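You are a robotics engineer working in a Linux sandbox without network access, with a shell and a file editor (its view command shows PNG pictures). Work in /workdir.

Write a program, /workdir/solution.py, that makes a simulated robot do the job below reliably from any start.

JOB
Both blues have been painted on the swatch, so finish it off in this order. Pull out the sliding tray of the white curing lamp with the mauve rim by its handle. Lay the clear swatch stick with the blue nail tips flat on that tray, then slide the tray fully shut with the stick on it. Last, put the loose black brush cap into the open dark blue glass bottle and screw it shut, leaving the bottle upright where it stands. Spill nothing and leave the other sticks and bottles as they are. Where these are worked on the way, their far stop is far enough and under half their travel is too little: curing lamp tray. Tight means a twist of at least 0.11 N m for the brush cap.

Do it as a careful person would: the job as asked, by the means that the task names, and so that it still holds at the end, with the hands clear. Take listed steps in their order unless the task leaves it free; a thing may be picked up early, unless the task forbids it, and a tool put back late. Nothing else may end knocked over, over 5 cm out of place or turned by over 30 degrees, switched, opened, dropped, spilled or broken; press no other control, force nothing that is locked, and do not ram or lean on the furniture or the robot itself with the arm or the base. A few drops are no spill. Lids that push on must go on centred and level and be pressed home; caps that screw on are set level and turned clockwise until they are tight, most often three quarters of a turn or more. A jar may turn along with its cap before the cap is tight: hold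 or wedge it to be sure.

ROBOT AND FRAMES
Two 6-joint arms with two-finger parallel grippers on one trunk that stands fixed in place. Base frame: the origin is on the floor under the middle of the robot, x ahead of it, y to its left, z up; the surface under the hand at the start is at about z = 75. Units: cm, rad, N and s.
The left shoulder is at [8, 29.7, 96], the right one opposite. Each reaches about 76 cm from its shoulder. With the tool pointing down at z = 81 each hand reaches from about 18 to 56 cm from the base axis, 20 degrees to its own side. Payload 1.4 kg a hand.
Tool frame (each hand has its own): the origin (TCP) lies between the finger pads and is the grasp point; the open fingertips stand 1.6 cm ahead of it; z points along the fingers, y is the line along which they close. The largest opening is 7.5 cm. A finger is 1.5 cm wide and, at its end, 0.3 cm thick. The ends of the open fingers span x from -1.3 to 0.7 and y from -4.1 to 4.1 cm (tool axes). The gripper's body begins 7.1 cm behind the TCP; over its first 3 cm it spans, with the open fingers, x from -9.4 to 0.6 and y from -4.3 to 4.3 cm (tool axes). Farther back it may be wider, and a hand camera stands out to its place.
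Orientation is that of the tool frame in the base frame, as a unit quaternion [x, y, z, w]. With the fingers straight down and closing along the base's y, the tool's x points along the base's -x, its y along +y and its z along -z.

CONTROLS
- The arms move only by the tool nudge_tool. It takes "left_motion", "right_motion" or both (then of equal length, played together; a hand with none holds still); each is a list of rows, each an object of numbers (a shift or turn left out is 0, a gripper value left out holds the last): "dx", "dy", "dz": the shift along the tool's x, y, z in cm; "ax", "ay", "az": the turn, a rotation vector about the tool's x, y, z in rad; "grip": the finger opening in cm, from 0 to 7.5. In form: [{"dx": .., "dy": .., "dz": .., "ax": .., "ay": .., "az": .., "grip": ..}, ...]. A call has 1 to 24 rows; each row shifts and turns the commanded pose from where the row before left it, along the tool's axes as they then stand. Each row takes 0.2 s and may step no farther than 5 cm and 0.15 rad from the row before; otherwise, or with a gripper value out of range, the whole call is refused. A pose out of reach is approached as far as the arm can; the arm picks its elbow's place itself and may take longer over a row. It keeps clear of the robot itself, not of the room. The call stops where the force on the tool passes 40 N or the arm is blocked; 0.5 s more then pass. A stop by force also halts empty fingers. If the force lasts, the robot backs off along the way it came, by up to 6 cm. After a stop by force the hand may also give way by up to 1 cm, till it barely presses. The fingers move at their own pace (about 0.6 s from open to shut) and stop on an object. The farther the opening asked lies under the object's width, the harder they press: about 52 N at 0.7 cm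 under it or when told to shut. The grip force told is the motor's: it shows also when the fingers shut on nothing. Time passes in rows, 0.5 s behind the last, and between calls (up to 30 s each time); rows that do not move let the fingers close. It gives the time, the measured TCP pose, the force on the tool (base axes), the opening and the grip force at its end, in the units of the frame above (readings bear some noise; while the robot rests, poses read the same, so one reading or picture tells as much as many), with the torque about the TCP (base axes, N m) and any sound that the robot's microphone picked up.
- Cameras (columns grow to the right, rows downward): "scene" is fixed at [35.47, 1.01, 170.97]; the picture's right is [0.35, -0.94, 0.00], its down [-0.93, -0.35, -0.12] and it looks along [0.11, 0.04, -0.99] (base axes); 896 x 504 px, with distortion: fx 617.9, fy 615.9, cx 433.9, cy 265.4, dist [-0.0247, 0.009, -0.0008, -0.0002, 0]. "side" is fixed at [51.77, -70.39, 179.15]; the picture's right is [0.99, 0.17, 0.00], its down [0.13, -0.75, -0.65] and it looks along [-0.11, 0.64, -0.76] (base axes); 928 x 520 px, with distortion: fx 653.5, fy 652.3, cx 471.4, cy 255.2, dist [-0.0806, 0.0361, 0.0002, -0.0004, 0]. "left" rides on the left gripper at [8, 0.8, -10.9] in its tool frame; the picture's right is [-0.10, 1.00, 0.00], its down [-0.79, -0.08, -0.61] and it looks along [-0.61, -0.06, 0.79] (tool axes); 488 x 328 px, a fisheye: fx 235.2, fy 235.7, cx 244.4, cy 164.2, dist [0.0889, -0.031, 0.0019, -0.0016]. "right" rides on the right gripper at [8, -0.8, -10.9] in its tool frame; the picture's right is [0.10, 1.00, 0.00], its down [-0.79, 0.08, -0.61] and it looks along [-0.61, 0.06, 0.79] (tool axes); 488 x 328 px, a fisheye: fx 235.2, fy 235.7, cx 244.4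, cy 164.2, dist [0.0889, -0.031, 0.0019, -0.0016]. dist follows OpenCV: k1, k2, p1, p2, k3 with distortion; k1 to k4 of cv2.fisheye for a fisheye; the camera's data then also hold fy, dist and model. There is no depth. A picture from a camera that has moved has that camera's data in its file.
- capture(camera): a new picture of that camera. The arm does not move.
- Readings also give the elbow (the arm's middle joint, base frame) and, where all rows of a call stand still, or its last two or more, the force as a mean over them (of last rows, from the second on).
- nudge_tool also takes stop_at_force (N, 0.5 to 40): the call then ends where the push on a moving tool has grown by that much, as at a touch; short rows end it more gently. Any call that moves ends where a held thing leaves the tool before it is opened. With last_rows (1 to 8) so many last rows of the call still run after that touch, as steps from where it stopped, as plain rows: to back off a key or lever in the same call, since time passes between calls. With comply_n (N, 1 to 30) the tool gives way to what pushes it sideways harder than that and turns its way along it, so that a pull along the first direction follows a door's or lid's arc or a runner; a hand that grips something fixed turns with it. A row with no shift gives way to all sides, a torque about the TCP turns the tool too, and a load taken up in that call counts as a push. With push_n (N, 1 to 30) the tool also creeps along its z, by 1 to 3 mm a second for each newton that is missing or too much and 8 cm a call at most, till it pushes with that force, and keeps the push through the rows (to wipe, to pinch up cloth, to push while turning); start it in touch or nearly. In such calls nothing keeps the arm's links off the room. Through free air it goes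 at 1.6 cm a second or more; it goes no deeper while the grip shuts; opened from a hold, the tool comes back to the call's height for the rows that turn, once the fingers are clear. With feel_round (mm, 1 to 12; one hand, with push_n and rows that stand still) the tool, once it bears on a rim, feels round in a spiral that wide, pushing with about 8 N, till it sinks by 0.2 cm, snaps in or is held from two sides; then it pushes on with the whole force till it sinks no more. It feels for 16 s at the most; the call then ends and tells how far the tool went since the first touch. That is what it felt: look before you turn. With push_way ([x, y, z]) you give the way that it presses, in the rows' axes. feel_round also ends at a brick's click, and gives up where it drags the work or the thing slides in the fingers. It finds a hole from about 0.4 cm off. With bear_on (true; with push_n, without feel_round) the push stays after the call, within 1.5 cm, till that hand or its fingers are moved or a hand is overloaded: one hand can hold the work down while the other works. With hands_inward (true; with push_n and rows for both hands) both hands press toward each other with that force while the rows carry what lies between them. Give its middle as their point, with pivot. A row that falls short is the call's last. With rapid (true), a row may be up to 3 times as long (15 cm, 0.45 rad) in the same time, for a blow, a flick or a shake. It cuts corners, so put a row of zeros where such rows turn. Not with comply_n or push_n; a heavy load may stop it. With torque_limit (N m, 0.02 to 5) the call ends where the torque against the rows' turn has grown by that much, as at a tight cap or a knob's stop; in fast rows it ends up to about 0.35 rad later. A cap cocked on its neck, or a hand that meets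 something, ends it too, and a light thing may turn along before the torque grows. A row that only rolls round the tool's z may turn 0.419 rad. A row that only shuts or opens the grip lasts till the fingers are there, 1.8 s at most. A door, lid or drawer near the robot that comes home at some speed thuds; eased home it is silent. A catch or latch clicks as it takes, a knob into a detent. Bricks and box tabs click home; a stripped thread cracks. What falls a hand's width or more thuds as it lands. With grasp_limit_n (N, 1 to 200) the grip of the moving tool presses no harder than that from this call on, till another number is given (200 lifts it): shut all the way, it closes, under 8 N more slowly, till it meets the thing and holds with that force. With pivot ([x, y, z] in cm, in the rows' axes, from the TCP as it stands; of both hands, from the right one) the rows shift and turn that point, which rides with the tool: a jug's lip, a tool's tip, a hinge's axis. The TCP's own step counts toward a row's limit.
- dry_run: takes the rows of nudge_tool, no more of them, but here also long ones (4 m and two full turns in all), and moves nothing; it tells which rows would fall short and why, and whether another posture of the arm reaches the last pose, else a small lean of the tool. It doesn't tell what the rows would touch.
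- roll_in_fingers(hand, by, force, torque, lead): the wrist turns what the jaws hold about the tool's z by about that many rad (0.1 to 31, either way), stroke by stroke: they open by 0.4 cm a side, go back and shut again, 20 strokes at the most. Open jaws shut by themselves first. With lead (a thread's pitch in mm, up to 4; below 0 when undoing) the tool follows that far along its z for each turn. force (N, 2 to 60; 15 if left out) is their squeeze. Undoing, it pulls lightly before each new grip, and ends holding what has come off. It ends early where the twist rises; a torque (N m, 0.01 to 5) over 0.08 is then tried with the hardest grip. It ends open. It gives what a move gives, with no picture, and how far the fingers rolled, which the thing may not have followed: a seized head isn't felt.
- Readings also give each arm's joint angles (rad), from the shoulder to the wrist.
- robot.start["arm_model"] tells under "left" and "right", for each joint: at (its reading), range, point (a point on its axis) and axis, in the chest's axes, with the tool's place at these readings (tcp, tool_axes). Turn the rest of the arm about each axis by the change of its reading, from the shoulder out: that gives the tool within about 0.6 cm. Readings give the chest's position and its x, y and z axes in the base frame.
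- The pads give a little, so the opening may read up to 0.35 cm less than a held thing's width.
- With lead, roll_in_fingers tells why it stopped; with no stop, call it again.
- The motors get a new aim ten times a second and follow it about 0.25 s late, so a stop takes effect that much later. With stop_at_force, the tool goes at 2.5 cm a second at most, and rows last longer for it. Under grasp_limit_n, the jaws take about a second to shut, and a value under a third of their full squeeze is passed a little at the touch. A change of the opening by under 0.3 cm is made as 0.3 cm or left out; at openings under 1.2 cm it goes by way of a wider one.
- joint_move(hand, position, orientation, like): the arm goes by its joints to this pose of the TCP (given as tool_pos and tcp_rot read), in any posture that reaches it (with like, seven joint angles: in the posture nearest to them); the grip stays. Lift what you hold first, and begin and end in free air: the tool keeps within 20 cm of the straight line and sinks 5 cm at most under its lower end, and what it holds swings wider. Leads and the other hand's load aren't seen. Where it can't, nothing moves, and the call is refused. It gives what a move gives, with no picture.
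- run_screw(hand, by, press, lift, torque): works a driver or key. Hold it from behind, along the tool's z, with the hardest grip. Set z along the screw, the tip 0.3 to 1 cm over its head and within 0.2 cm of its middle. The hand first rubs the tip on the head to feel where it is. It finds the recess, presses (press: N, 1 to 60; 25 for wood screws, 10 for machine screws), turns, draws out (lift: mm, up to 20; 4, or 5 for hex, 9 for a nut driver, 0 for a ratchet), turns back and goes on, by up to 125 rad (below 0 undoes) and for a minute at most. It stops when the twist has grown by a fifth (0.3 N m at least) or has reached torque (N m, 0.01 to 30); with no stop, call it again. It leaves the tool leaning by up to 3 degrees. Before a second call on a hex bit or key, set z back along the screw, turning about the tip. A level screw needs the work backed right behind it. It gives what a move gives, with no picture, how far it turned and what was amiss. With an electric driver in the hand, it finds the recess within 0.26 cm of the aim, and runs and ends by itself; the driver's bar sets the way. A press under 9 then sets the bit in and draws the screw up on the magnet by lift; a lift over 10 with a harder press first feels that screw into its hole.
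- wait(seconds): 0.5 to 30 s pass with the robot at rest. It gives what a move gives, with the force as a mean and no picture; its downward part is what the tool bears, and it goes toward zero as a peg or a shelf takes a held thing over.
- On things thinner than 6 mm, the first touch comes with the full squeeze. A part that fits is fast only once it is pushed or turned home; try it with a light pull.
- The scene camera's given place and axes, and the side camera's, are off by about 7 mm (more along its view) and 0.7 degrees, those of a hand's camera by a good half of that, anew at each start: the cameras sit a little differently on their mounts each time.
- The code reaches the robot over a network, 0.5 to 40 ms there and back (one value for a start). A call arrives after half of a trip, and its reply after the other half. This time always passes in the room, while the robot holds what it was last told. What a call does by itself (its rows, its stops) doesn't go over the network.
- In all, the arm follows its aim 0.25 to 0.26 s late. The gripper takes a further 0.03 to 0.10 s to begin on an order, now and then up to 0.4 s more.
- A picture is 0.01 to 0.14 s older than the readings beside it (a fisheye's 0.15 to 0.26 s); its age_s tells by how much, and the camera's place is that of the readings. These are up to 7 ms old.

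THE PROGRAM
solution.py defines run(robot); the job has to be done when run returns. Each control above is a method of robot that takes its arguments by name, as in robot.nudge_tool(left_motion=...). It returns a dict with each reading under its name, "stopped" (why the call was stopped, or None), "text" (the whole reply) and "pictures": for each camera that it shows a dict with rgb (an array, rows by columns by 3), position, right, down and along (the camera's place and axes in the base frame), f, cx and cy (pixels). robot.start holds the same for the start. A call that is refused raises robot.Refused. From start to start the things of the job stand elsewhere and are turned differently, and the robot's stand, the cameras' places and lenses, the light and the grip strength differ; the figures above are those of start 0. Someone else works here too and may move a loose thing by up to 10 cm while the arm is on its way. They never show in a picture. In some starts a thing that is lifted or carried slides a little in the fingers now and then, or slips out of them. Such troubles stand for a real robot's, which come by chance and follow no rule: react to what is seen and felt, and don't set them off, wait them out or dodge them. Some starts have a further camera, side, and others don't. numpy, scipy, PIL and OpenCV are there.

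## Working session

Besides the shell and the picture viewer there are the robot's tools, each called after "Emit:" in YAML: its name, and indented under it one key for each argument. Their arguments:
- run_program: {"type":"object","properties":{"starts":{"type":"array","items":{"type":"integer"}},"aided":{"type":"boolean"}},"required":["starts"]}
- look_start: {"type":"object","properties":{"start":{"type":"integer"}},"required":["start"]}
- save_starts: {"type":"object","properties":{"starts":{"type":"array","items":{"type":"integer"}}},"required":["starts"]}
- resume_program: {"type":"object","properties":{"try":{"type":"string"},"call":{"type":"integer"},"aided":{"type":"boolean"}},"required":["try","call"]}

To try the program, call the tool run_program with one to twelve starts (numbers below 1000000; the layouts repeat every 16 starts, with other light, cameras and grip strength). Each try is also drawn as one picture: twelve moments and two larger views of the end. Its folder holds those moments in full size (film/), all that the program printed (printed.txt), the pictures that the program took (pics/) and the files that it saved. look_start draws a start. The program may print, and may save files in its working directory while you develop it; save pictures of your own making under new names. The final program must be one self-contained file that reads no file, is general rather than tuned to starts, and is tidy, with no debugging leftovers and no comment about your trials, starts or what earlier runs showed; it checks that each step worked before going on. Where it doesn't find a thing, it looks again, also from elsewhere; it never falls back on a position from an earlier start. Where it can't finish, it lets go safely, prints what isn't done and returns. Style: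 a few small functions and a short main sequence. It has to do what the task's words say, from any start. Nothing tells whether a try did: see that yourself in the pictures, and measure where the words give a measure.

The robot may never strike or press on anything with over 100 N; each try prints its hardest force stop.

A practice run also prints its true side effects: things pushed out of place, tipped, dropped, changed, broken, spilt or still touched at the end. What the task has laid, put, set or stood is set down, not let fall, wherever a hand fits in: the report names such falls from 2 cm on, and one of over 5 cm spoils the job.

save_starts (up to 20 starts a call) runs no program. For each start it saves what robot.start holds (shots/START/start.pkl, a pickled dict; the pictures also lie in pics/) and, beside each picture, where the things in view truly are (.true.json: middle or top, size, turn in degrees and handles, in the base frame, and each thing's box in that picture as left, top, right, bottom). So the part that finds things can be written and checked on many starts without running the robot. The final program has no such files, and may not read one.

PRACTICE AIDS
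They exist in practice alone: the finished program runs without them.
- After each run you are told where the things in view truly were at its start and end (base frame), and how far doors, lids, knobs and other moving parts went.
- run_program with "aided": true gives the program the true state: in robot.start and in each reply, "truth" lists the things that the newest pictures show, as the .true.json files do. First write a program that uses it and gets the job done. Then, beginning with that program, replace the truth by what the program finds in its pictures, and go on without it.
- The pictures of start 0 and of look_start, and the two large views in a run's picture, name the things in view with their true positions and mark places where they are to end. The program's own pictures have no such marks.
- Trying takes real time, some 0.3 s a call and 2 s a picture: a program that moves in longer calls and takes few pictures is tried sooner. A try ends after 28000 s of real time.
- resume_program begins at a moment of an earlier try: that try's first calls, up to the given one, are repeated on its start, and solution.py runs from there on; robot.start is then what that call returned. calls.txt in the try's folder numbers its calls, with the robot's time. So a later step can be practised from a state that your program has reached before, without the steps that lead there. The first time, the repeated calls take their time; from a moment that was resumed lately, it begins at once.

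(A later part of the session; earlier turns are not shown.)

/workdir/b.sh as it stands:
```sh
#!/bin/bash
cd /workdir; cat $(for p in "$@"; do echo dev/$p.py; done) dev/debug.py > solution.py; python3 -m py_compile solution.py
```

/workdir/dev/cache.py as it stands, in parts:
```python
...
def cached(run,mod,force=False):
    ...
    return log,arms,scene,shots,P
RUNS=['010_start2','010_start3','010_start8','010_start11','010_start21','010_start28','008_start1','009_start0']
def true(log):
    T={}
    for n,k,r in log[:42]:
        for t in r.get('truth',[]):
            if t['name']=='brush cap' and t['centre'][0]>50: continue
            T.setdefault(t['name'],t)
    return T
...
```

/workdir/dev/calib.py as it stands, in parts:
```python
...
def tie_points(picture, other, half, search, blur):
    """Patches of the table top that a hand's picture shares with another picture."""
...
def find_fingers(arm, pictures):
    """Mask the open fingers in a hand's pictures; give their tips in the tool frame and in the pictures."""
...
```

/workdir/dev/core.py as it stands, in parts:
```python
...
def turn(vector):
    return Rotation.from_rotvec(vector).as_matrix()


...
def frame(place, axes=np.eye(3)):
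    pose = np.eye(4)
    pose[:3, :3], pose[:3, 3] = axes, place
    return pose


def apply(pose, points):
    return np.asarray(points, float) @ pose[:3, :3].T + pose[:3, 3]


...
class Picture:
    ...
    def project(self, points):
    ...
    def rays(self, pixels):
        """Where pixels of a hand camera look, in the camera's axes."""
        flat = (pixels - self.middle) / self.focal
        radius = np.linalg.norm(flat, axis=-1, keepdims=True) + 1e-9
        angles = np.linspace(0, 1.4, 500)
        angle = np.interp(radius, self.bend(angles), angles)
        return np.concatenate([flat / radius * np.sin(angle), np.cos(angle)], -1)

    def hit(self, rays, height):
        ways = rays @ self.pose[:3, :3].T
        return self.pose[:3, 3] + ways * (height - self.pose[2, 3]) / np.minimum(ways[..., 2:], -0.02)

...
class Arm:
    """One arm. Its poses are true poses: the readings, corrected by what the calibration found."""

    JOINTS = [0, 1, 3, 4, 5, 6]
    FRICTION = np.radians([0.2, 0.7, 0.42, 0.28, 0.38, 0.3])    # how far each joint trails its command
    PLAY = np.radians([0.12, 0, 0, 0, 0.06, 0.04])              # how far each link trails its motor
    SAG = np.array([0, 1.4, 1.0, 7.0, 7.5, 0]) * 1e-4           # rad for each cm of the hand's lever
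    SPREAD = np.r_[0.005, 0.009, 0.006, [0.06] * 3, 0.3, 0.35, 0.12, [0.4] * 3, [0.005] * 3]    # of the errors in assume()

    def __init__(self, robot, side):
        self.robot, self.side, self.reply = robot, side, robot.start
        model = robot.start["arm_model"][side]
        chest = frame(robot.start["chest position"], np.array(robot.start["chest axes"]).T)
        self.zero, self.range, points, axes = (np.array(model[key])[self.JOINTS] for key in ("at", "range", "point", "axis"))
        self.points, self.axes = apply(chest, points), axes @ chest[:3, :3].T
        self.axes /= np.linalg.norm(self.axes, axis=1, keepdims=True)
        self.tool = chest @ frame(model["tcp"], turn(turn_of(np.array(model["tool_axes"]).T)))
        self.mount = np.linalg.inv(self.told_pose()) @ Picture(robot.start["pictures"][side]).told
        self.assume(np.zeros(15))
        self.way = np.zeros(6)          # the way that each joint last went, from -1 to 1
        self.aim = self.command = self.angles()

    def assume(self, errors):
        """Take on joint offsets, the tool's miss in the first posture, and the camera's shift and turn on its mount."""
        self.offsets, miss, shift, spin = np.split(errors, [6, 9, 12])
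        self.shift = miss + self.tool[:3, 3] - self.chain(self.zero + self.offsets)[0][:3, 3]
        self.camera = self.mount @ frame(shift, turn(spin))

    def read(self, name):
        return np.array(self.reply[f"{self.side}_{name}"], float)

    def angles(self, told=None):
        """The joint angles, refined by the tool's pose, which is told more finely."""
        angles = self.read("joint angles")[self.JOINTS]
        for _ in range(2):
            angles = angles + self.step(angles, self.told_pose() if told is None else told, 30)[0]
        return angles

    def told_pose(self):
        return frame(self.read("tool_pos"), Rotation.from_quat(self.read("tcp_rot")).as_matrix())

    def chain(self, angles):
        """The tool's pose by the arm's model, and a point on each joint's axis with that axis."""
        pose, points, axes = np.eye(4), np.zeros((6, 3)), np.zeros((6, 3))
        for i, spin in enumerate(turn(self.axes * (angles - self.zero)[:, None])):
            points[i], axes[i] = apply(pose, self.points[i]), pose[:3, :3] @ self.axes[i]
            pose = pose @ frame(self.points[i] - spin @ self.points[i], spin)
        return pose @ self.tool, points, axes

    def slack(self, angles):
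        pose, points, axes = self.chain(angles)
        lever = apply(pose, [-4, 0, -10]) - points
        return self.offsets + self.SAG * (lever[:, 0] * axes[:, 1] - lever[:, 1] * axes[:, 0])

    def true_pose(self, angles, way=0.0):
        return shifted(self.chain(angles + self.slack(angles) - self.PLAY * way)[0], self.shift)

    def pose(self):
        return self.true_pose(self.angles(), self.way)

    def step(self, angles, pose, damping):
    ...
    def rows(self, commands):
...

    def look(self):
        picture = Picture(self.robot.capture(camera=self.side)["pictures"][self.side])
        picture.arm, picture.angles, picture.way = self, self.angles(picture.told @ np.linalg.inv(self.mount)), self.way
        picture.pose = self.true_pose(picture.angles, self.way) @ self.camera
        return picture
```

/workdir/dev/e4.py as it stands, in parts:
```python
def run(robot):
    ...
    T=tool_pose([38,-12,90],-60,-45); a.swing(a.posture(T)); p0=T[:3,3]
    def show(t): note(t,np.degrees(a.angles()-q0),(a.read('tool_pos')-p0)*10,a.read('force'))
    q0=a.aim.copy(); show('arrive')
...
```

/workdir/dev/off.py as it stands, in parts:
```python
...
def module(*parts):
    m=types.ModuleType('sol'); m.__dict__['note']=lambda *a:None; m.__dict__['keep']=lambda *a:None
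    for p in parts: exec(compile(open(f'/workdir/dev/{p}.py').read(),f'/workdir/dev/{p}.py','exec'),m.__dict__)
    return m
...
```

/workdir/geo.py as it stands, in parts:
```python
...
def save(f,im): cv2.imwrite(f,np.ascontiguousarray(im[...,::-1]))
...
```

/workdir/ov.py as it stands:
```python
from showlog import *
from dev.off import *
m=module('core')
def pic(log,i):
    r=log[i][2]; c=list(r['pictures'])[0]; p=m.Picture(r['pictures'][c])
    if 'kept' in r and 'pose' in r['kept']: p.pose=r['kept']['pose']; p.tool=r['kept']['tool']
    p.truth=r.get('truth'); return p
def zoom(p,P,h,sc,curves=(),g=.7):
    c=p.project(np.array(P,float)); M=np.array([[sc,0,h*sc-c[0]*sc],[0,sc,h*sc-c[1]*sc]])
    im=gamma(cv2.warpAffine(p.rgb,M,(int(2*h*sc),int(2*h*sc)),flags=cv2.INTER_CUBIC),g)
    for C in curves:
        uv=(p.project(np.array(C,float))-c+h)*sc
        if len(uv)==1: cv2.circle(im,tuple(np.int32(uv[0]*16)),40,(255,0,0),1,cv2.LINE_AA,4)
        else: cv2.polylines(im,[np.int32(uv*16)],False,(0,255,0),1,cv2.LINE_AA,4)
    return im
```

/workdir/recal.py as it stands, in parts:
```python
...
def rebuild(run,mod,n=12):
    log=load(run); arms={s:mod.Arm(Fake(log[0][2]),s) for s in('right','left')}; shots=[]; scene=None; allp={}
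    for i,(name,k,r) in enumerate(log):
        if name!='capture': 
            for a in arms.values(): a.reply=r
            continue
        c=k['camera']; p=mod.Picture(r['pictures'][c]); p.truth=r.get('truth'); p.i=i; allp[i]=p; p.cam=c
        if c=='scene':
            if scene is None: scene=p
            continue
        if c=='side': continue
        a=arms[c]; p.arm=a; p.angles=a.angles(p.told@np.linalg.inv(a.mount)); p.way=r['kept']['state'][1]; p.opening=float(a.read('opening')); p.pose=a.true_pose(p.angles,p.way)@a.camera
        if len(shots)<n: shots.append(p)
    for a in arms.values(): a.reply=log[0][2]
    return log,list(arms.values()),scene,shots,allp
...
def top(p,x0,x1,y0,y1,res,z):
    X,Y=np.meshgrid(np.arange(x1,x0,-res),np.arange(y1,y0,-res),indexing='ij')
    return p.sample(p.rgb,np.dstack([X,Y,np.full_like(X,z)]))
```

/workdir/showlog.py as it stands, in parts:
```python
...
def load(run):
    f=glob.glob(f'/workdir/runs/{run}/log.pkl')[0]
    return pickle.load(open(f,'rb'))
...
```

View /tmp/a.png

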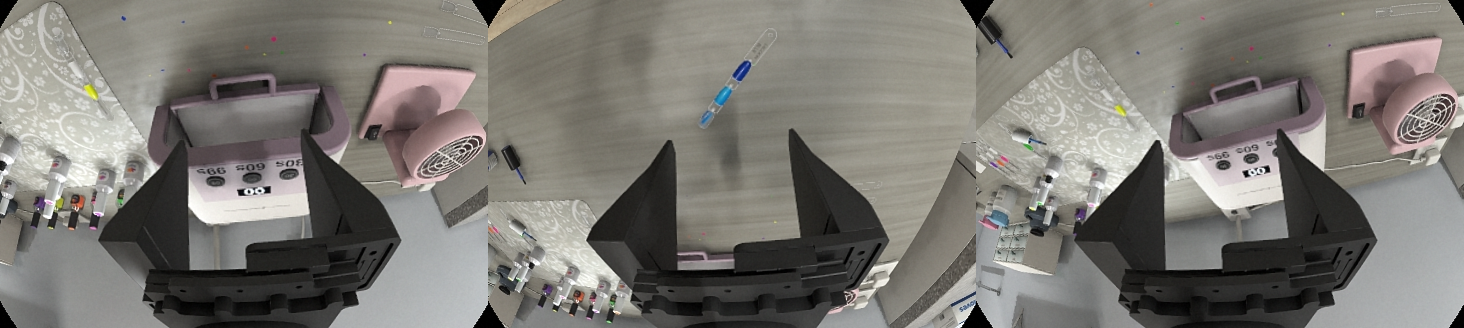

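```bash
cd /workdir && rm -f /tmp/cal_010_start2.pkl && cat > dev/terms.py <<'E'
import sys; sys.path.insert(0,'/workdir')
from dev.cache import *
from scipy.optimize import least_squares
for run in RUNS[int(sys.argv[1])::2]:
    mod=module('core','calib'); log,arms,scene,shots,P=cached(run,mod); e0=pickle.load(open(f'/tmp/cal_{run}.pkl','rb'))[0]
    own=[[p for p in shots if p.arm is a] for a in arms]; fingers=[mod.find_fingers(a,p) for a,p in zip(arms,own)]
    pairs=[(p,scene) for p in shots]+[pr for o in own for pr in zip(o,o[-1:]+o)]+list(zip(*own))
    ties=[t for pr in pairs if(t:=mod.tie_points(*pr,10,4,1.2))]
    opx=[]
    for p,o,r,f,w in ties: opx.append(o.project(o.hit(r,75)))
    for p in shots:
        p.arm.reply=log[p.i-1][2]; p.before=p.arm.angles(); p.f0=p.focal.copy(); p.arm.reply=log[0][2]
    S=np.r_[mod.Arm.SPREAD,mod.Arm.SPREAD,.7,.7,1.2,[.012]*3]; PL=mod.Arm.PLAY.copy(); SG=mod.Arm.SAG.copy()
    T=dict(none=[],focal=[.02],table=[.5],play=[.005]*6,sag=[2e-4]*2+[6e-4]*2,lag=[3.],elev=[])
    for t,pr in T.items():
        if t=='elev': continue
        pr=np.array(pr)
        def cost(x):
            e=x[:36]*S; y=x[36:]*pr; arms[0].assume(e[:15]); arms[1].assume(e[15:30]); scene.pose=scene.told@mod.frame(e[30:33],mod.turn(e[33:]))
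            mod.Arm.PLAY=PL+(y if t=='play' else 0); mod.Arm.SAG=SG+(np.r_[0,y,0] if t=='sag' else 0); z=75+(y[0] if t=='table' else 0)
            for p in shots:
                p.focal=p.f0*(1+(y[0] if t=='focal' else 0))
                p.pose=p.arm.true_pose(p.angles+(y[0]*(p.before-p.angles) if t=='lag' else 0),p.way)@p.arm.camera
            miss=np.vstack([np.einsum('nij,nj->ni',w,p.project(o.hit(o.rays(u) if t=='focal' and o.fisheye else r,z))-f) for (p,o,r,f,w),u in zip(ties,opx)])
            size=np.linalg.norm(miss,axis=1,keepdims=True)+1e-9
            tips=[o[0].project(mod.apply(o[0].pose@np.linalg.inv(a.camera),q))-px for a,o,(q,px) in zip(arms,own,fingers)]
            cost.parts=(.09*np.log1p(size**2).sum(),(4*np.ravel(tips)**2).sum(),(x**2).sum(),np.median(size))
            return np.r_[(.3*miss*np.sqrt(np.log1p(size**2))/size).ravel(),2*np.ravel(tips),x]
        r=least_squares(cost,np.r_[e0,np.zeros(len(pr))],max_nfev=12,ftol=1e-4); cost(r.x); y=r.x[36:]*pr
        print(run[4:],t,'%.0f'%(2*r.cost),np.array(cost.parts),'camz',r.x[[11,26]]*.4,np.degrees(y) if t=='play' else y*1e4 if t=='sag' else y*100 if t=='focal' else y,flush=True)
    mod.Arm.PLAY=PL; mod.Arm.SAG=SG
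E
(python3 dev/terms.py 0 > /tmp/c0.txt & python3 dev/terms.py 1 > /tmp/c1.txt; wait); cat /tmp/c0.txt /tmp/c1.txt | grep -v '^ \|^010' | sort -s -k2,2
```

```text
start2 focal 706 [645.34  27.19  33.9    1.64] camz [ 0.07 -0.49] [-1.26]
start8 focal 545 [497.13  22.87  25.07   1.18] camz [ 0.39 -0.62] [-0.42]
start21 focal 674 [601.63  13.16  58.79   2.03] camz [-0.93 -0.55] [-1.01]
start1 focal 354 [308.38   9.68  35.87   1.56] camz [-0.29 -0.4 ] [-0.67]
start3 focal 597 [562.94  19.03  15.23   1.46] camz [-0.3  -0.04] [-1.1]
start11 focal 510 [468.93  15.49  26.     1.34] camz [0.05 0.18] [-0.45]
start28 focal 650 [552.22  51.87  45.89   1.67] camz [-0.01  0.82] [-2.02]
start0 focal 544 [493.69  16.09  33.89   1.2 ] camz [ 0.4  -0.61] [-0.41]
start2 lag 653 [557.44  56.04  39.07   1.34] camz [-0.26 -0.84] [2.54]
start8 lag 546 [487.21  32.68  26.55   1.13] camz [ 0.26 -0.75] [0.57]
start21 lag 679 [589.44  24.08  65.18   1.96] camz [-1.25 -0.88] [1.46]
start1 lag 349 [308.97  13.48  26.44   1.46] camz [-0.43 -0.56] [1.21]
start3 lag 628 [566.99  41.6   19.21   1.48] camz [-0.66 -0.35] [0.25]
start11 lag 502 [461.74  16.74  23.04   1.28] camz [-0.03  0.07] [0.96]
start28 lag 706 [579.19  86.37  40.08   1.7 ] camz [-0.51  0.32] [0.95]
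start0 lag 550 [489.36  25.28  35.65   1.18] camz [ 0.25 -0.75] [0.07]
start2 none 740 [638.9   62.52  38.3    1.6 ] camz [-0.33 -0.87] []
start8 none 550 [488.29  34.27  27.33   1.16] camz [ 0.26 -0.75] []
start21 none 685 [599.75  22.88  62.75   2.01] camz [-1.24 -0.8 ] []
start1 none 365 [304.64  22.24  38.05   1.53] camz [-0.51 -0.61] []
start3 none 629 [567.36  42.49  18.85   1.49] camz [-0.66 -0.36] []
start11 none 516 [467.93  23.24  24.79   1.34] camz [-0.09  0.05] []
start28 none 710 [571.61  96.03  42.71   1.67] camz [-0.55  0.29] []
start0 none 550 [489.35  25.44  35.65   1.18] camz [ 0.25 -0.75] []
start2 play 623 [536.23  43.36  43.82   1.37] camz [-0.12 -0.86] [0.04 0.12 0.21 0.13 0.01 0.24]
start8 play 486 [432.83  29.6   23.23   1.01] camz [ 0.32 -0.74] [0.05 0.12 0.08 0.1  0.02 0.07]
start21 play 523 [438.01  14.4   71.01   1.15] camz [-1.02 -0.94] [0.17 0.25 0.35 0.4  0.05 0.46]
start1 play 300 [269.98   8.65  21.02   1.24] camz [-0.38 -0.55] [ 0.02  0.11  0.16  0.19 -0.06  0.03]
start3 play 527 [480.79  30.18  15.94   1.21] camz [-0.51 -0.39] [0.02 0.16 0.19 0.08 0.02 0.22]
start11 play 414 [384.57   9.26  19.75   1.15] camz [0.09 0.07] [0.03 0.1  0.18 0.17 0.03 0.18]
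start28 play 533 [461.35  33.96  37.34   1.3 ] camz [-0.18  0.36] [0.13 0.21 0.26 0.3  0.22 0.26]
start0 play 448 [390.15  22.77  35.08   0.96] camz [ 0.26 -0.77] [ 0.06  0.3   0.26  0.02 -0.04  0.09]
start2 sag 679 [595.32  41.22  42.6    1.42] camz [-0.2  -0.79] [ 1.31 -1.9   8.53  0.48]
start8 sag 517 [472.21  21.52  22.78   1.09] camz [ 0.33 -0.65] [-0.4 -0.3  5.3  2.9]
start21 sag 645 [565.91  13.74  65.65   1.8 ] camz [-1.09 -0.68] [ 0.52 -2.3  13.02 -1.96]
start1 sag 313 [272.26   9.88  31.18   1.28] camz [-0.4  -0.49] [ 1.23 -2.64 10.07 -4.4 ]
start3 sag 579 [534.8   26.75  17.33   1.34] camz [-0.54 -0.31] [ 0.24 -1.39  8.31 -0.21]
start11 sag 495 [452.41  13.58  28.51   1.27] camz [-0.01  0.14] [ 1.04 -2.56  6.64  1.89]
start28 sag 599 [505.94  54.1   38.54   1.35] camz [-0.33  0.55] [ 1.29  0.58 13.13 10.6 ]
start0 sag 519 [466.93  19.9   31.73   1.13] camz [ 0.3  -0.71] [ 0.7  -0.91  4.24 -3.78]
start2 table 736 [638.43  62.26  35.68   1.59] camz [-0.32 -0.87] [-0.16]
start8 table 548 [487.74  34.25  26.33   1.16] camz [ 0.26 -0.76] [-0.11]
start21 table 667 [596.41  19.87  50.59   1.93] camz [-1.22 -0.79] [-0.42]
start1 table 345 [300.51  20.91  23.94   1.54] camz [-0.5  -0.62] [-0.42]
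start3 table 628 [567.6   42.35  18.5    1.49] camz [-0.66 -0.37] [-0.04]
start11 table 513 [467.1   22.98  22.71   1.34] camz [-0.08  0.04] [-0.16]
start28 table 710 [570.17  96.86  42.85   1.66] camz [-0.56  0.3 ] [0.07]
start0 table 549 [488.72  25.6   34.65   1.19] camz [ 0.26 -0.75] [-0.11]
```

```bash
cd /workdir && python3 - <<'E'
s=open('dev/core.py').read()
s=s.replace('''    def look(self):
''','''    def look(self):
        self.reply = self.robot.wait(seconds=0.7)
''')
open('dev/core.py','w').write(s)
s=open('dev/cache.py').read()
s=s.replace("RUNS=['010_start2',","RUNS=['011_start21','011_start28','011_start3','011_start17']; OLD=['010_start2',").replace("log[:42]","log[:62]")
open('dev/cache.py','w').write(s)
E
./b.sh core calib survey_run
```

```text
(no output)
```

Emit:
run_program:
  starts: [21,28,3,17]
  aided: true

```text
start 21: the program ran to its end; ended at 100 s after 55 calls; force stops 0; side effects: none; picture: runs/011_start21/film.png
truly, at the start (base frame, cm): curing lamp tray middle [70.7, 4.5, 76.2], slid to 0.0 (shut 0.0, open 12.5); blue swatch stick middle [28.2, 13.2, 75.2], turned 93.0 degrees; blue polish bottle middle [31.5, -14.3, 77.6], turned -42.0 degrees; brush cap middle [41.7, -20.2, 75.9], turned -90.0 degrees; yellow swatch stick middle [59.5, -12.4, 75.3], turned 179.0 degrees; practice tip stick middle [51.3, 30.3, 75.2], turned -90.0 degrees; brush cap middle [57.8, -32.4, 76.0], turned -47.0 degrees; practice tip stick middle [54.4, 30.2, 75.2], turned -92.0 degrees; spray bottle middle [61.6, 67.0, 100.5], turned -160.0 degrees; green swatch stick middle [58.1, -36.3, 75.3], turned -177.0 degrees; ninety-nine second button middle [67.5, 0.9, 84.3], slid to -0.0 (shut 0.0, open 0.2); practice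 tip stick middle [57.5, 29.0, 75.2], turned -89.0 degrees; sixty second button middle [67.5, 4.5, 84.3], slid to -0.0 (shut 0.0, open 0.2); thirty second button middle [67.5, 8.1, 84.3], slid to -0.0 (shut 0.0, open 0.2); blue gel bottle middle [65.4, -33.9, 77.7], turned -4.0 degrees
truly, at the end (base frame, cm): curing lamp tray middle [70.7, 4.5, 76.2], slid to 0.0 (shut 0.0, open 12.5); blue swatch stick middle [28.2, 13.2, 75.2], turned 93.0 degrees; curing lamp bed top [72.0, 4.5, 76.2], turned -90.0 degrees; blue polish bottle middle [31.5, -14.3, 77.6], turned -42.0 degrees; brush cap middle [41.7, -20.2, 75.9], turned -90.0 degrees; practice tip stick middle [51.3, 30.3, 75.2], turned -90.0 degrees; brush cap middle [57.8, -32.4, 76.0], turned -47.0 degrees; practice tip stick middle [54.4, 30.2, 75.2], turned -92.0 degrees; pink swatch stick middle [57.8, -47.2, 75.3], turned -179.0 degrees; green swatch stick middle [58.1, -36.3, 75.3], turned -177.0 degrees; orange swatch stick middle [58.1, -50.3, 75.3], turned 178.0 degrees; purple swatch stick middle [57.5, -53.5, 75.3], turned -178.0 degrees; practice tip stick middle [57.5, 29.0, 75.2], turned -89.0 degrees; spray bottle middle [61.6, 67.0, 100.5], turned -160.0 degrees; lint-free wipe middle [55.6, -61.6, 75.0], its own corners [[52.2, -58.7, 75.0], [52.8, -64.9, 75.0], [59.0, -64.5, 75.0], [58.4, -58.3, 75.0]], 100% lying open; brush cap middle [68.1, -39.6, 79.3], turned -117.0 degrees
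truly, parts that move: curing lamp tray slides from 0 (shut) to 125 (open) mm: 0 at the start, 0 to 0 on the way, 0 at the end; ninety-nine second button slides from 0 (shut) to 2 (open) mm: -0 at the start, -0 to -0 on the way, -0 at the end; sixty second button slides from 0 (shut) to 2 (open) mm: -0 at the start, -0 to -0 on the way, -0 at the end; thirty second button slides from 0 (shut) to 2 (open) mm: -0 at the start, -0 to -0 on the way, -0 at the end; dryer fan turns from 0 (shut) to 360 (open) degrees: -0 at the start, -0 to -0 on the way, -0 at the end; dryer switch turns from -12 (shut) to 12 (open) degrees: -12 at the start, -12 to -12 on the way, -12 at the end

start 28: the program ran to its end; ended at 105 s after 55 calls; force stops 0; side effects: none; picture: runs/011_start28/film.png
truly, at the start (base frame, cm): curing lamp tray middle [70.7, 9.5, 76.2], slid to 0.0 (shut 0.0, open 12.5); blue swatch stick middle [46.4, 11.6, 75.2], turned 104.0 degrees; curing lamp bed top [72.0, 9.5, 76.2], turned -90.0 degrees; blue polish bottle middle [35.9, -4.1, 77.6], turned -83.0 degrees; brush cap middle [41.7, -15.2, 75.9], turned -90.0 degrees; yellow swatch stick middle [59.5, -7.4, 75.3], turned 179.0 degrees; brush cap middle [57.8, -27.4, 76.0], turned -47.0 degrees; practice tip stick middle [51.3, 35.3, 75.2], turned -90.0 degrees; green swatch stick middle [58.1, -31.3, 75.3], turned -177.0 degrees; practice tip stick middle [54.4, 35.2, 75.2], turned -92.0 degrees; practice tip stick middle [57.5, 34.0, 75.2], turned -89.0 degrees; thirty second button middle [67.5, 13.1, 84.3], slid to -0.0 (shut 0.0, open 0.2); sixty second button middle [67.5, 9.5, 84.3], slid to -0.0 (shut 0.0, open 0.2); blue gel bottle middle [65.4, -28.9,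 77.7], turned -4.0 degrees; ninety-nine second button middle [67.5, 5.9, 84.3], slid to -0.0 (shut 0.0, open 0.2); flowered work mat middle [65.8, -28.0, 75.1], turned -90.0 degrees
truly, at the end (base frame, cm): curing lamp tray middle [70.7, 9.5, 76.2], slid to 0.0 (shut 0.0, open 12.5); blue swatch stick middle [46.4, 11.6, 75.2], turned 104.0 degrees; curing lamp bed top [72.0, 9.5, 76.2], turned -90.0 degrees; blue polish bottle middle [35.9, -4.1, 77.6], turned -83.0 degrees; practice tip stick middle [51.3, 35.3, 75.2], turned -90.0 degrees; practice tip stick middle [54.4, 35.2, 75.2], turned -92.0 degrees; brush cap middle [41.7, -15.2, 75.9], turned -90.0 degrees; pink swatch stick middle [57.8, -42.2, 75.3], turned -179.0 degrees; purple swatch stick middle [57.6, -48.5, 75.3], turned -178.0 degrees; orange swatch stick middle [58.2, -45.3, 75.3], turned 178.0 degrees; brush cap middle [57.8, -27.4, 76.0], turned -47.0 degrees; practice tip stick middle [57.5, 34.0, 75.2], turned -89.0 degrees; green swatch stick middle [58.1, -31.3, 75.3], turned -177.0 degrees; lint-free wipe middle [55.6, -56.6, 75.0], its own corners [[52.2, -53.7, 75.0], [52.8, -59.9, 75.0], [59.0, -59.5, 75.0], [58.4, -53.3, 75.0]], 100% lying open; lint-free wipe middle [53.9, -64.1, 75.0], its own corners [[51.1, -60.6, 75.0], [50.5, -66.8, 75.1], [56.7, -67.6, 75.0], [57.3, -61.4, 75.1]], 100% lying open; dryer fan middle [67.6, 32.5, 83.2], turned to -0.0 degrees (shut 0.0, open 360.0)
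truly, parts that move: curing lamp tray slides from 0 (shut) to 125 (open) mm: 0 at the start, 0 to 0 on the way, 0 at the end; thirty second button slides from 0 (shut) to 2 (open) mm: -0 at the start, -0 to -0 on the way, -0 at the end; sixty second button slides from 0 (shut) to 2 (open) mm: -0 at the start, -0 to -0 on the way, -0 at the end; ninety-nine second button slides from 0 (shut) to 2 (open) mm: -0 at the start, -0 to -0 on the way, -0 at the end; dryer fan turns from 0 (shut) to 360 (open) degrees: -0 at the start, -0 to -0 on the way, -0 at the end; dryer switch turns from -12 (shut) to 12 (open) degrees: -12 at the start, -12 to -12 on the way, -12 at the end

start 3: the program ran to its end; ended at 109 s after 58 calls; force stops 0; side effects: none; picture: runs/011_start3/film.png
truly, at the start (base frame, cm): curing lamp tray middle [70.7, 14.5, 76.2], slid to 0.0 (shut 0.0, open 12.5); blue swatch stick middle [35.1, 25.3, 75.2], turned -42.0 degrees; curing lamp bed top [72.0, 14.5, 76.2], turned -90.0 degrees; blue polish bottle middle [39.4, -16.6, 77.6], turned -28.0 degrees; brush cap middle [41.7, -10.2, 75.9], turned -90.0 degrees; practice tip stick middle [51.3, 40.3, 75.2], turned -90.0 degrees; thirty second button middle [67.5, 18.1, 84.3], slid to -0.0 (shut 0.0, open 0.2); brush cap middle [57.8, -22.4, 76.0], turned -47.0 degrees; sixty second button middle [67.5, 14.5, 84.3], slid to -0.0 (shut 0.0, open 0.2); ninety-nine second button middle [67.5, 10.9, 84.3], slid to -0.0 (shut 0.0, open 0.2); practice tip stick middle [54.4, 40.2, 75.2], turned -92.0 degrees; yellow swatch stick middle [59.5, -2.4, 75.3], turned 179.0 degrees; practice tip stick middle [57.5, 39.0, 75.2], turned -89.0 degrees; green swatch stick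 middle [58.1, -26.3, 75.3], turned -177.0 degrees; dryer fan middle [67.6, 37.5, 83.2], turned to -0.0 degrees (shut 0.0, open 360.0); blue gel bottle middle [65.4, -23.9, 77.7], turned -4.0 degrees
truly, at the end (base frame, cm): curing lamp tray middle [70.7, 14.5, 76.2], slid to 0.0 (shut 0.0, open 12.5); blue swatch stick middle [35.1, 25.3, 75.2], turned -42.0 degrees; blue polish bottle middle [39.4, -16.6, 77.6], turned -28.0 degrees; practice tip stick middle [51.3, 40.3, 75.2], turned -90.0 degrees; practice tip stick middle [54.4, 40.2, 75.2], turned -92.0 degrees; purple swatch stick middle [57.6, -43.5, 75.3], turned -178.0 degrees; practice tip stick middle [57.5, 39.0, 75.2], turned -89.0 degrees; lint-free wipe middle [55.6, -51.6, 75.0], its own corners [[52.2, -48.7, 75.0], [52.8, -54.8, 75.0], [59.0, -54.5, 75.0], [58.4, -48.3, 75.0]], 100% lying open; pink swatch stick middle [57.8, -37.2, 75.3], turned -179.0 degrees; orange swatch stick middle [58.2, -40.3, 75.3], turned 178.0 degrees; lint-free wipe middle [53.9, -59.1, 75.0], its own corners [[51.1, -55.6, 75.0], [50.5, -61.8, 75.1], [56.7, -62.6, 75.0], [57.3, -56.4, 75.1]], 100% lying open; brush cap middle [57.8, -22.4, 76.0], turned -47.0 degrees; green swatch stick middle [58.1, -26.3, 75.3], turned -177.0 degrees; brush cap middle [41.7, -10.2, 75.9], turned -90.0 degrees; dryer fan middle [67.6, 37.5, 83.2], turned to -0.0 degrees (shut 0.0, open 360.0); cleanser dispenser lid middle [68.2, -52.5, 85.0], turned to 0.0 degrees (shut 0.0, open 125.0)
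truly, parts that move: curing lamp tray slides from 0 (shut) to 125 (open) mm: 0 at the start, 0 to 0 on the way, 0 at the end; thirty second button slides from 0 (shut) to 2 (open) mm: -0 at the start, -0 to -0 on the way, -0 at the end; sixty second button slides from 0 (shut) to 2 (open) mm: -0 at the start, -0 to -0 on the way, -0 at the end; ninety-nine second button slides from 0 (shut) to 2 (open) mm: -0 at the start, -0 to -0 on the way, -0 at the end; dryer fan turns from 0 (shut) to 360 (open) degrees: -0 at the start, -0 to -0 on the way, -0 at the end; dryer switch turns from -12 (shut) to 12 (open) degrees: -12 at the start, -12 to -12 on the way, -12 at the end; cleanser dispenser lid turns from 0 (shut) to 125 (open) degrees: 0 at the start, 0 to 0 on the way, 0 at the end

start 17: the program ran to its end; ended at 103 s after 55 calls; force stops 0; side effects: none; picture: runs/011_start17/film.png
truly, at the start (base frame, cm): curing lamp tray middle [70.7, 4.5, 76.2], slid to 0.0 (shut 0.0, open 12.5); blue swatch stick middle [30.8, 6.5, 75.2], turned -102.0 degrees; curing lamp bed top [72.0, 4.5, 76.2], turned -90.0 degrees; blue polish bottle middle [32.0, -10.4, 77.6], turned -91.0 degrees; brush cap middle [41.7, -20.2, 75.9], turned -90.0 degrees; practice tip stick middle [51.3, 30.3, 75.2], turned -90.0 degrees; practice tip stick middle [54.4, 30.2, 75.2], turned -92.0 degrees; thirty second button middle [67.5, 8.1, 84.3], slid to -0.0 (shut 0.0, open 0.2); sixty second button middle [67.5, 4.5, 84.3], slid to -0.0 (shut 0.0, open 0.2); practice tip stick middle [57.5, 29.0, 75.2], turned -89.0 degrees; ninety-nine second button middle [67.5, 0.9, 84.3], slid to -0.0 (shut 0.0, open 0.2); yellow swatch stick middle [59.5,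 -12.4, 75.3], turned 179.0 degrees; brush cap middle [57.8, -32.4, 76.0], turned -47.0 degrees; dryer fan middle [67.6, 27.5, 83.2], turned to -0.0 degrees (shut 0.0, open 360.0); green swatch stick middle [58.1, -36.3, 75.3], turned -177.0 degrees; nail dryer middle [68.0, 27.5, 79.9], turned -90.0 degrees
truly, at the end (base frame, cm): curing lamp tray middle [70.7, 4.5, 76.2], slid to 0.0 (shut 0.0, open 12.5); blue swatch stick middle [30.8, 6.5, 75.2], turned -102.0 degrees; blue polish bottle middle [32.0, -10.4, 77.6], turned -91.0 degrees; brush cap middle [41.7, -20.2, 75.9], turned -90.0 degrees; practice tip stick middle [51.3, 30.3, 75.2], turned -90.0 degrees; brush cap middle [57.8, -32.4, 76.0], turned -47.0 degrees; practice tip stick middle [54.4, 30.2, 75.2], turned -92.0 degrees; pink swatch stick middle [57.8, -47.2, 75.3], turned -179.0 degrees; green swatch stick middle [58.1, -36.3, 75.3], turned -177.0 degrees; orange swatch stick middle [58.1, -50.3, 75.3], turned 178.0 degrees; purple swatch stick middle [57.5, -53.5, 75.3], turned -178.0 degrees; practice tip stick middle [57.5, 29.0, 75.2], turned -89.0 degrees; spray bottle middle [61.6, 67.0, 100.5], turned -160.0 degrees; lint-free wipe middle [55.6, -61.6, 75.0], its own corners [[52.2, -58.7, 75.0], [52.8, -64.9, 75.0], [59.0, -64.5, 75.0], [58.4, -58.3, 75.0]], 100% lying open; brush cap middle [68.1, -39.6, 79.3], turned -117.0 degrees; blue gel bottle middle [65.4, -33.9, 77.7], turned -4.0 degrees
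truly, parts that move: curing lamp tray slides from 0 (shut) to 125 (open) mm: 0 at the start, 0 to 0 on the way, 0 at the end; thirty second button slides from 0 (shut) to 2 (open) mm: -0 at the start, -0 to -0 on the way, -0 at the end; sixty second button slides from 0 (shut) to 2 (open) mm: -0 at the start, -0 to -0 on the way, -0 at the end; ninety-nine second button slides from 0 (shut) to 2 (open) mm: -0 at the start, -0 to -0 on the way, -0 at the end; dryer fan turns from 0 (shut) to 360 (open) degrees: -0 at the start, -0 to -0 on the way, -0 at the end; dryer switch turns from -12 (shut) to 12 (open) degrees: -12 at the start, -12 to -12 on the way, -12 at the end
```

```bash
cd /workdir && ls runs | tail -4; (python3 dev/terms.py 0 > /tmp/c0.txt & python3 dev/terms.py 1 > /tmp/c1.txt; wait); cat /tmp/c0.txt /tmp/c1.txt | grep '^ \|^011'; cat /tmp/c0.txt /tmp/c1.txt | grep -v '^ \|^011' | sort -s -k2,2
```

```text
011_start17
011_start21
011_start28
011_start3
011_start21 1.0 45.37731652372045 
 [ 0.42 -0.54  1.54  0.12 -0.19  0.59  0.16 -0.8   1.24 -1.22 -0.58 -2.47 -1.33  0.92  0.95] 
 [-0.07  0.26 -0.93  0.17  0.27 -0.47 -0.32  0.64  3.04  0.55  0.96 -1.97  1.89  1.49  0.82] [-0.29  0.41 -0.08  1.71  1.09  1.24]
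011_start3 1.0 17.43975739776903 
 [ 0.11 -0.47  0.5  -0.1  -0.15 -0.44 -0.32 -1.16  1.1  -0.45 -0.51 -0.84 -0.24  0.07 -0.46] 
 [-0.07 -0.38 -1.05  1.19 -0.11 -0.04  0.04  1.31  2.23  0.38  0.78 -0.75  0.15  0.35  0.68] [-0.61  0.38  0.01  0.6   0.65 -0.23]
011_start28 1.0 22.753627685336735 
 [ 0.57 -0.01  1.36 -0.51 -0.36 -0.76 -0.11 -0.37  0.51  0.09  0.29  0.19 -0.5   1.22 -0.06] 
 [ 0.98 -0.4  -0.3   0.61  0.51 -0.03 -0.51  1.1   1.67  0.2   0.71  0.88 -0.21  1.06 -0.28] [-2.02 -0.4  -0.69  0.22  0.98 -1.71]
011_start17 1.0 19.718923559091024 
 [-0.33  0.14  0.03  0.    0.02  0.08  0.04  0.06  1.17 -0.11  0.08 -0.81 -2.   -1.06  0.18] 
 [ 0.03  0.03  0.31 -0.5  -0.38  0.81 -0.19 -0.29  2.36 -0.03  0.33 -1.09 -0.17  1.1   1.12] [ 0.56  0.02 -0.52  0.66 -0.85 -0.14]
start21 focal 433 [385.2    4.89  43.24   0.99] camz [-0.91 -0.71] [-0.26]
start3 focal 477 [455.42   6.31  15.52   1.16] camz [-0.2  -0.18] [-0.4]
start28 focal 413 [383.1    7.3   22.77   1.05] camz [0.16 0.42] [-0.25]
start17 focal 372 [347.84   4.16  19.72   1.03] camz [-0.23 -0.34] [-0.31]
start21 lag 434 [381.84   6.15  46.14   0.99] camz [-0.99 -0.78] [0.41]
start3 lag 460 [429.57  10.99  18.98   1.04] camz [-0.35 -0.26] [0.92]
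start28 lag 405 [374.84   6.84  22.85   1.02] camz [0.13 0.38] [0.83]
start17 lag 361 [328.56   7.85  24.39   0.96] camz [-0.34 -0.46] [0.9]
start21 none 436 [383.41   6.61  45.72   1.  ] camz [-0.99 -0.79] []
start3 none 484 [455.17  11.48  17.27   1.14] camz [-0.34 -0.3 ] []
start28 none 416 [381.51  10.91  23.08   1.06] camz [0.08 0.35] []
start17 none 375 [347.24   7.14  20.26   1.02] camz [-0.33 -0.44] []
start21 play 416 [365.64   8.89  41.73   0.96] camz [-1.04 -0.83] [ 0.    0.11  0.09 -0.03 -0.07  0.05]
start3 play 463 [430.22  19.88  12.98   1.08] camz [-0.41 -0.35] [-0.01  0.11  0.08 -0.01 -0.07 -0.01]
start28 play 395 [359.76  16.02  19.     0.97] camz [0.03 0.31] [-0.02  0.07  0.05  0.   -0.06  0.01]
start17 play 365 [339.33   7.66  18.11   1.01] camz [-0.34 -0.43] [ 0.01  0.09  0.09 -0.   -0.02 -0.01]
start21 sag 411 [364.6    6.77  39.91   0.92] camz [-1.   -0.83] [ 0.01 -2.04  2.8  -7.36]
start3 sag 451 [426.33  11.52  12.78   1.05] camz [-0.32 -0.33] [ 0.01 -1.69  4.49 -5.69]
start28 sag 384 [356.21   8.78  18.93   0.96] camz [0.11 0.33] [-0.11 -0.89  3.8  -5.36]
start17 sag 359 [335.08   7.53  15.99   0.97] camz [-0.32 -0.48] [ 0.24 -1.41  2.17 -5.73]
start21 table 425 [380.95   6.8   37.37   1.01] camz [-0.98 -0.79] [-0.29]
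start3 table 478 [454.65  11.55  12.05   1.14] camz [-0.33 -0.3 ] [-0.21]
start28 table 412 [380.5   11.02  20.89   1.05] camz [0.08 0.35] [-0.16]
start17 table 367 [346.38   7.06  13.7    1.01] camz [-0.32 -0.44] [-0.24]
```

```bash
cd /workdir && python3 - <<'E'
s=open('dev/core.py').read()
s=s.replace("np.radians([0.12, 0, 0, 0, 0.06, 0.04])   ","np.radians([0.12, 0.09, 0.08, 0, 0, 0.04])")
s=s.replace("[0, 1.4, 1.0, 7.0, 7.5, 0]","[0, 1.4, 0.0, 9.5, 3.0, 0]")
s=s.replace("self.chain(self.zero + self.offsets)","self.chain(self.zero + self.slack(self.zero))")
s=s.replace("0.3, 0.35, 0.12, [0.4] * 3, [0.005] * 3]","0.2, 0.35, 0.12, 0.35, 0.35, 0.6, [0.006] * 3]")
s=s.replace("def angles(self, told=None):","def angles(self):").replace("self.told_pose() if told is None else told","self.told_pose()")
s=s.replace("self.angles(picture.told @ np.linalg.inv(self.mount)), self.way\n        picture.pose = self.true_pose(picture.angles, self.way) @ self.camera","self.angles(), self.way\n        picture.pose = self.pose() @ self.camera")
open('dev/core.py','w').write(s)
s=open('recal.py').read(); s=s.replace("a.angles(p.told@np.linalg.inv(a.mount))","a.angles()"); open('recal.py','w').write(s)
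s=open('dev/cache.py').read(); s=s.replace("; OLD=[","+["); open('dev/cache.py','w').write(s)
E
(python3 dev/cache.py 0 > /tmp/c0.txt & python3 dev/cache.py 1 > /tmp/c1.txt; wait); cat /tmp/c0.txt /tmp/c1.txt | grep -A2 '^011'
python3 - <<'E'
from dev.cache import *
mod=module('core','calib'); rows=[]
for run in [RUNS[i] for i in(0,1,2,3,4,6,10)]:
    log,arms,scene,shots,P=cached(run,mod); T=true(log); L=[p for p in P.values() if p.i>shots[-1].i and p.cam!='scene']; ims=[]
    c=T['curing lamp tray']['handles'][0]
    for p in(scene,shots[8],([q for q in L if q.cam=='left']+[shots[7]])[0]):
        im=top(p,c[0]-4,c[0]+9,c[1]-6.5,c[1]+6.5,.07,76.5); ref=np.median(top(p,c[0]-8,c[0]-2,c[1]-8,c[1]+8,.2,75).reshape(-1,3),0)
        l=np.log((cv2.GaussianBlur(im.astype(np.float32),(0,0),1)+6)/(ref+6)); f=(l[...,0]+l[...,2])/2-l[...,1]
        ims+= [im,np.uint8(np.clip(np.dstack([f/.2,f/.2,f/.2]),0,1)*255)]
    rows.append(np.hstack(ims))
save('/tmp/a.png',np.vstack(rows))
E
```

```text
011_start21 1.0 30.360509789607324 
 [-0.11 -0.41  2.35  0.06 -0.14  0.61  0.52 -0.61 -0.77 -1.42 -0.68 -1.68 -1.15  1.08  0.51] 
 [-0.04  0.47  0.33  0.04  0.31 -0.54 -0.61  0.45  1.24  0.61  0.9  -1.37  0.66  1.58  0.23] [-0.22  0.45  0.02  1.71  1.01  1.4 ]
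011_start3 1.0 12.33313244449483 
 [-0.3   0.03  1.37 -0.24 -0.07 -0.47 -0.05 -0.74 -1.75 -0.51 -0.53 -0.66  0.04  0.09 -0.48] 
 [-0.32  0.31 -0.51  1.12 -0.06 -0.03 -0.09  0.83  0.11  0.5   0.71 -0.54 -0.67  0.24  0.22] [-0.44  0.4   0.4   0.59  0.54 -0.29]
--
011_start28 1.0 15.586619496163728 
 [ 0.45 -0.27  1.65 -0.48 -0.31 -0.77 -0.1  -0.32 -1.09  0.13  0.38  0.18 -0.41  0.75  0.01] 
 [ 0.9   0.23  0.19  0.5   0.56 -0.05 -0.14  0.77 -0.17  0.25  0.72  0.54 -0.73  0.9  -0.57] [-1.22 -0.31 -0.62  0.25  0.37 -1.62]
011_start17 1.0 13.82828274480707 
 [-0.29 -0.25  0.51  0.01  0.07  0.13  0.22  0.09 -0.86 -0.23  0.12 -0.6  -1.64 -0.19 -0.09] 
 [ 0.04 -0.47  1.8  -0.58 -0.34  0.79 -0.26 -0.13 -0.29 -0.12  0.42 -0.83 -0.33  1.42  0.82] [ 0.12 -0.03 -0.65  0.56 -0.51 -0.21]
```

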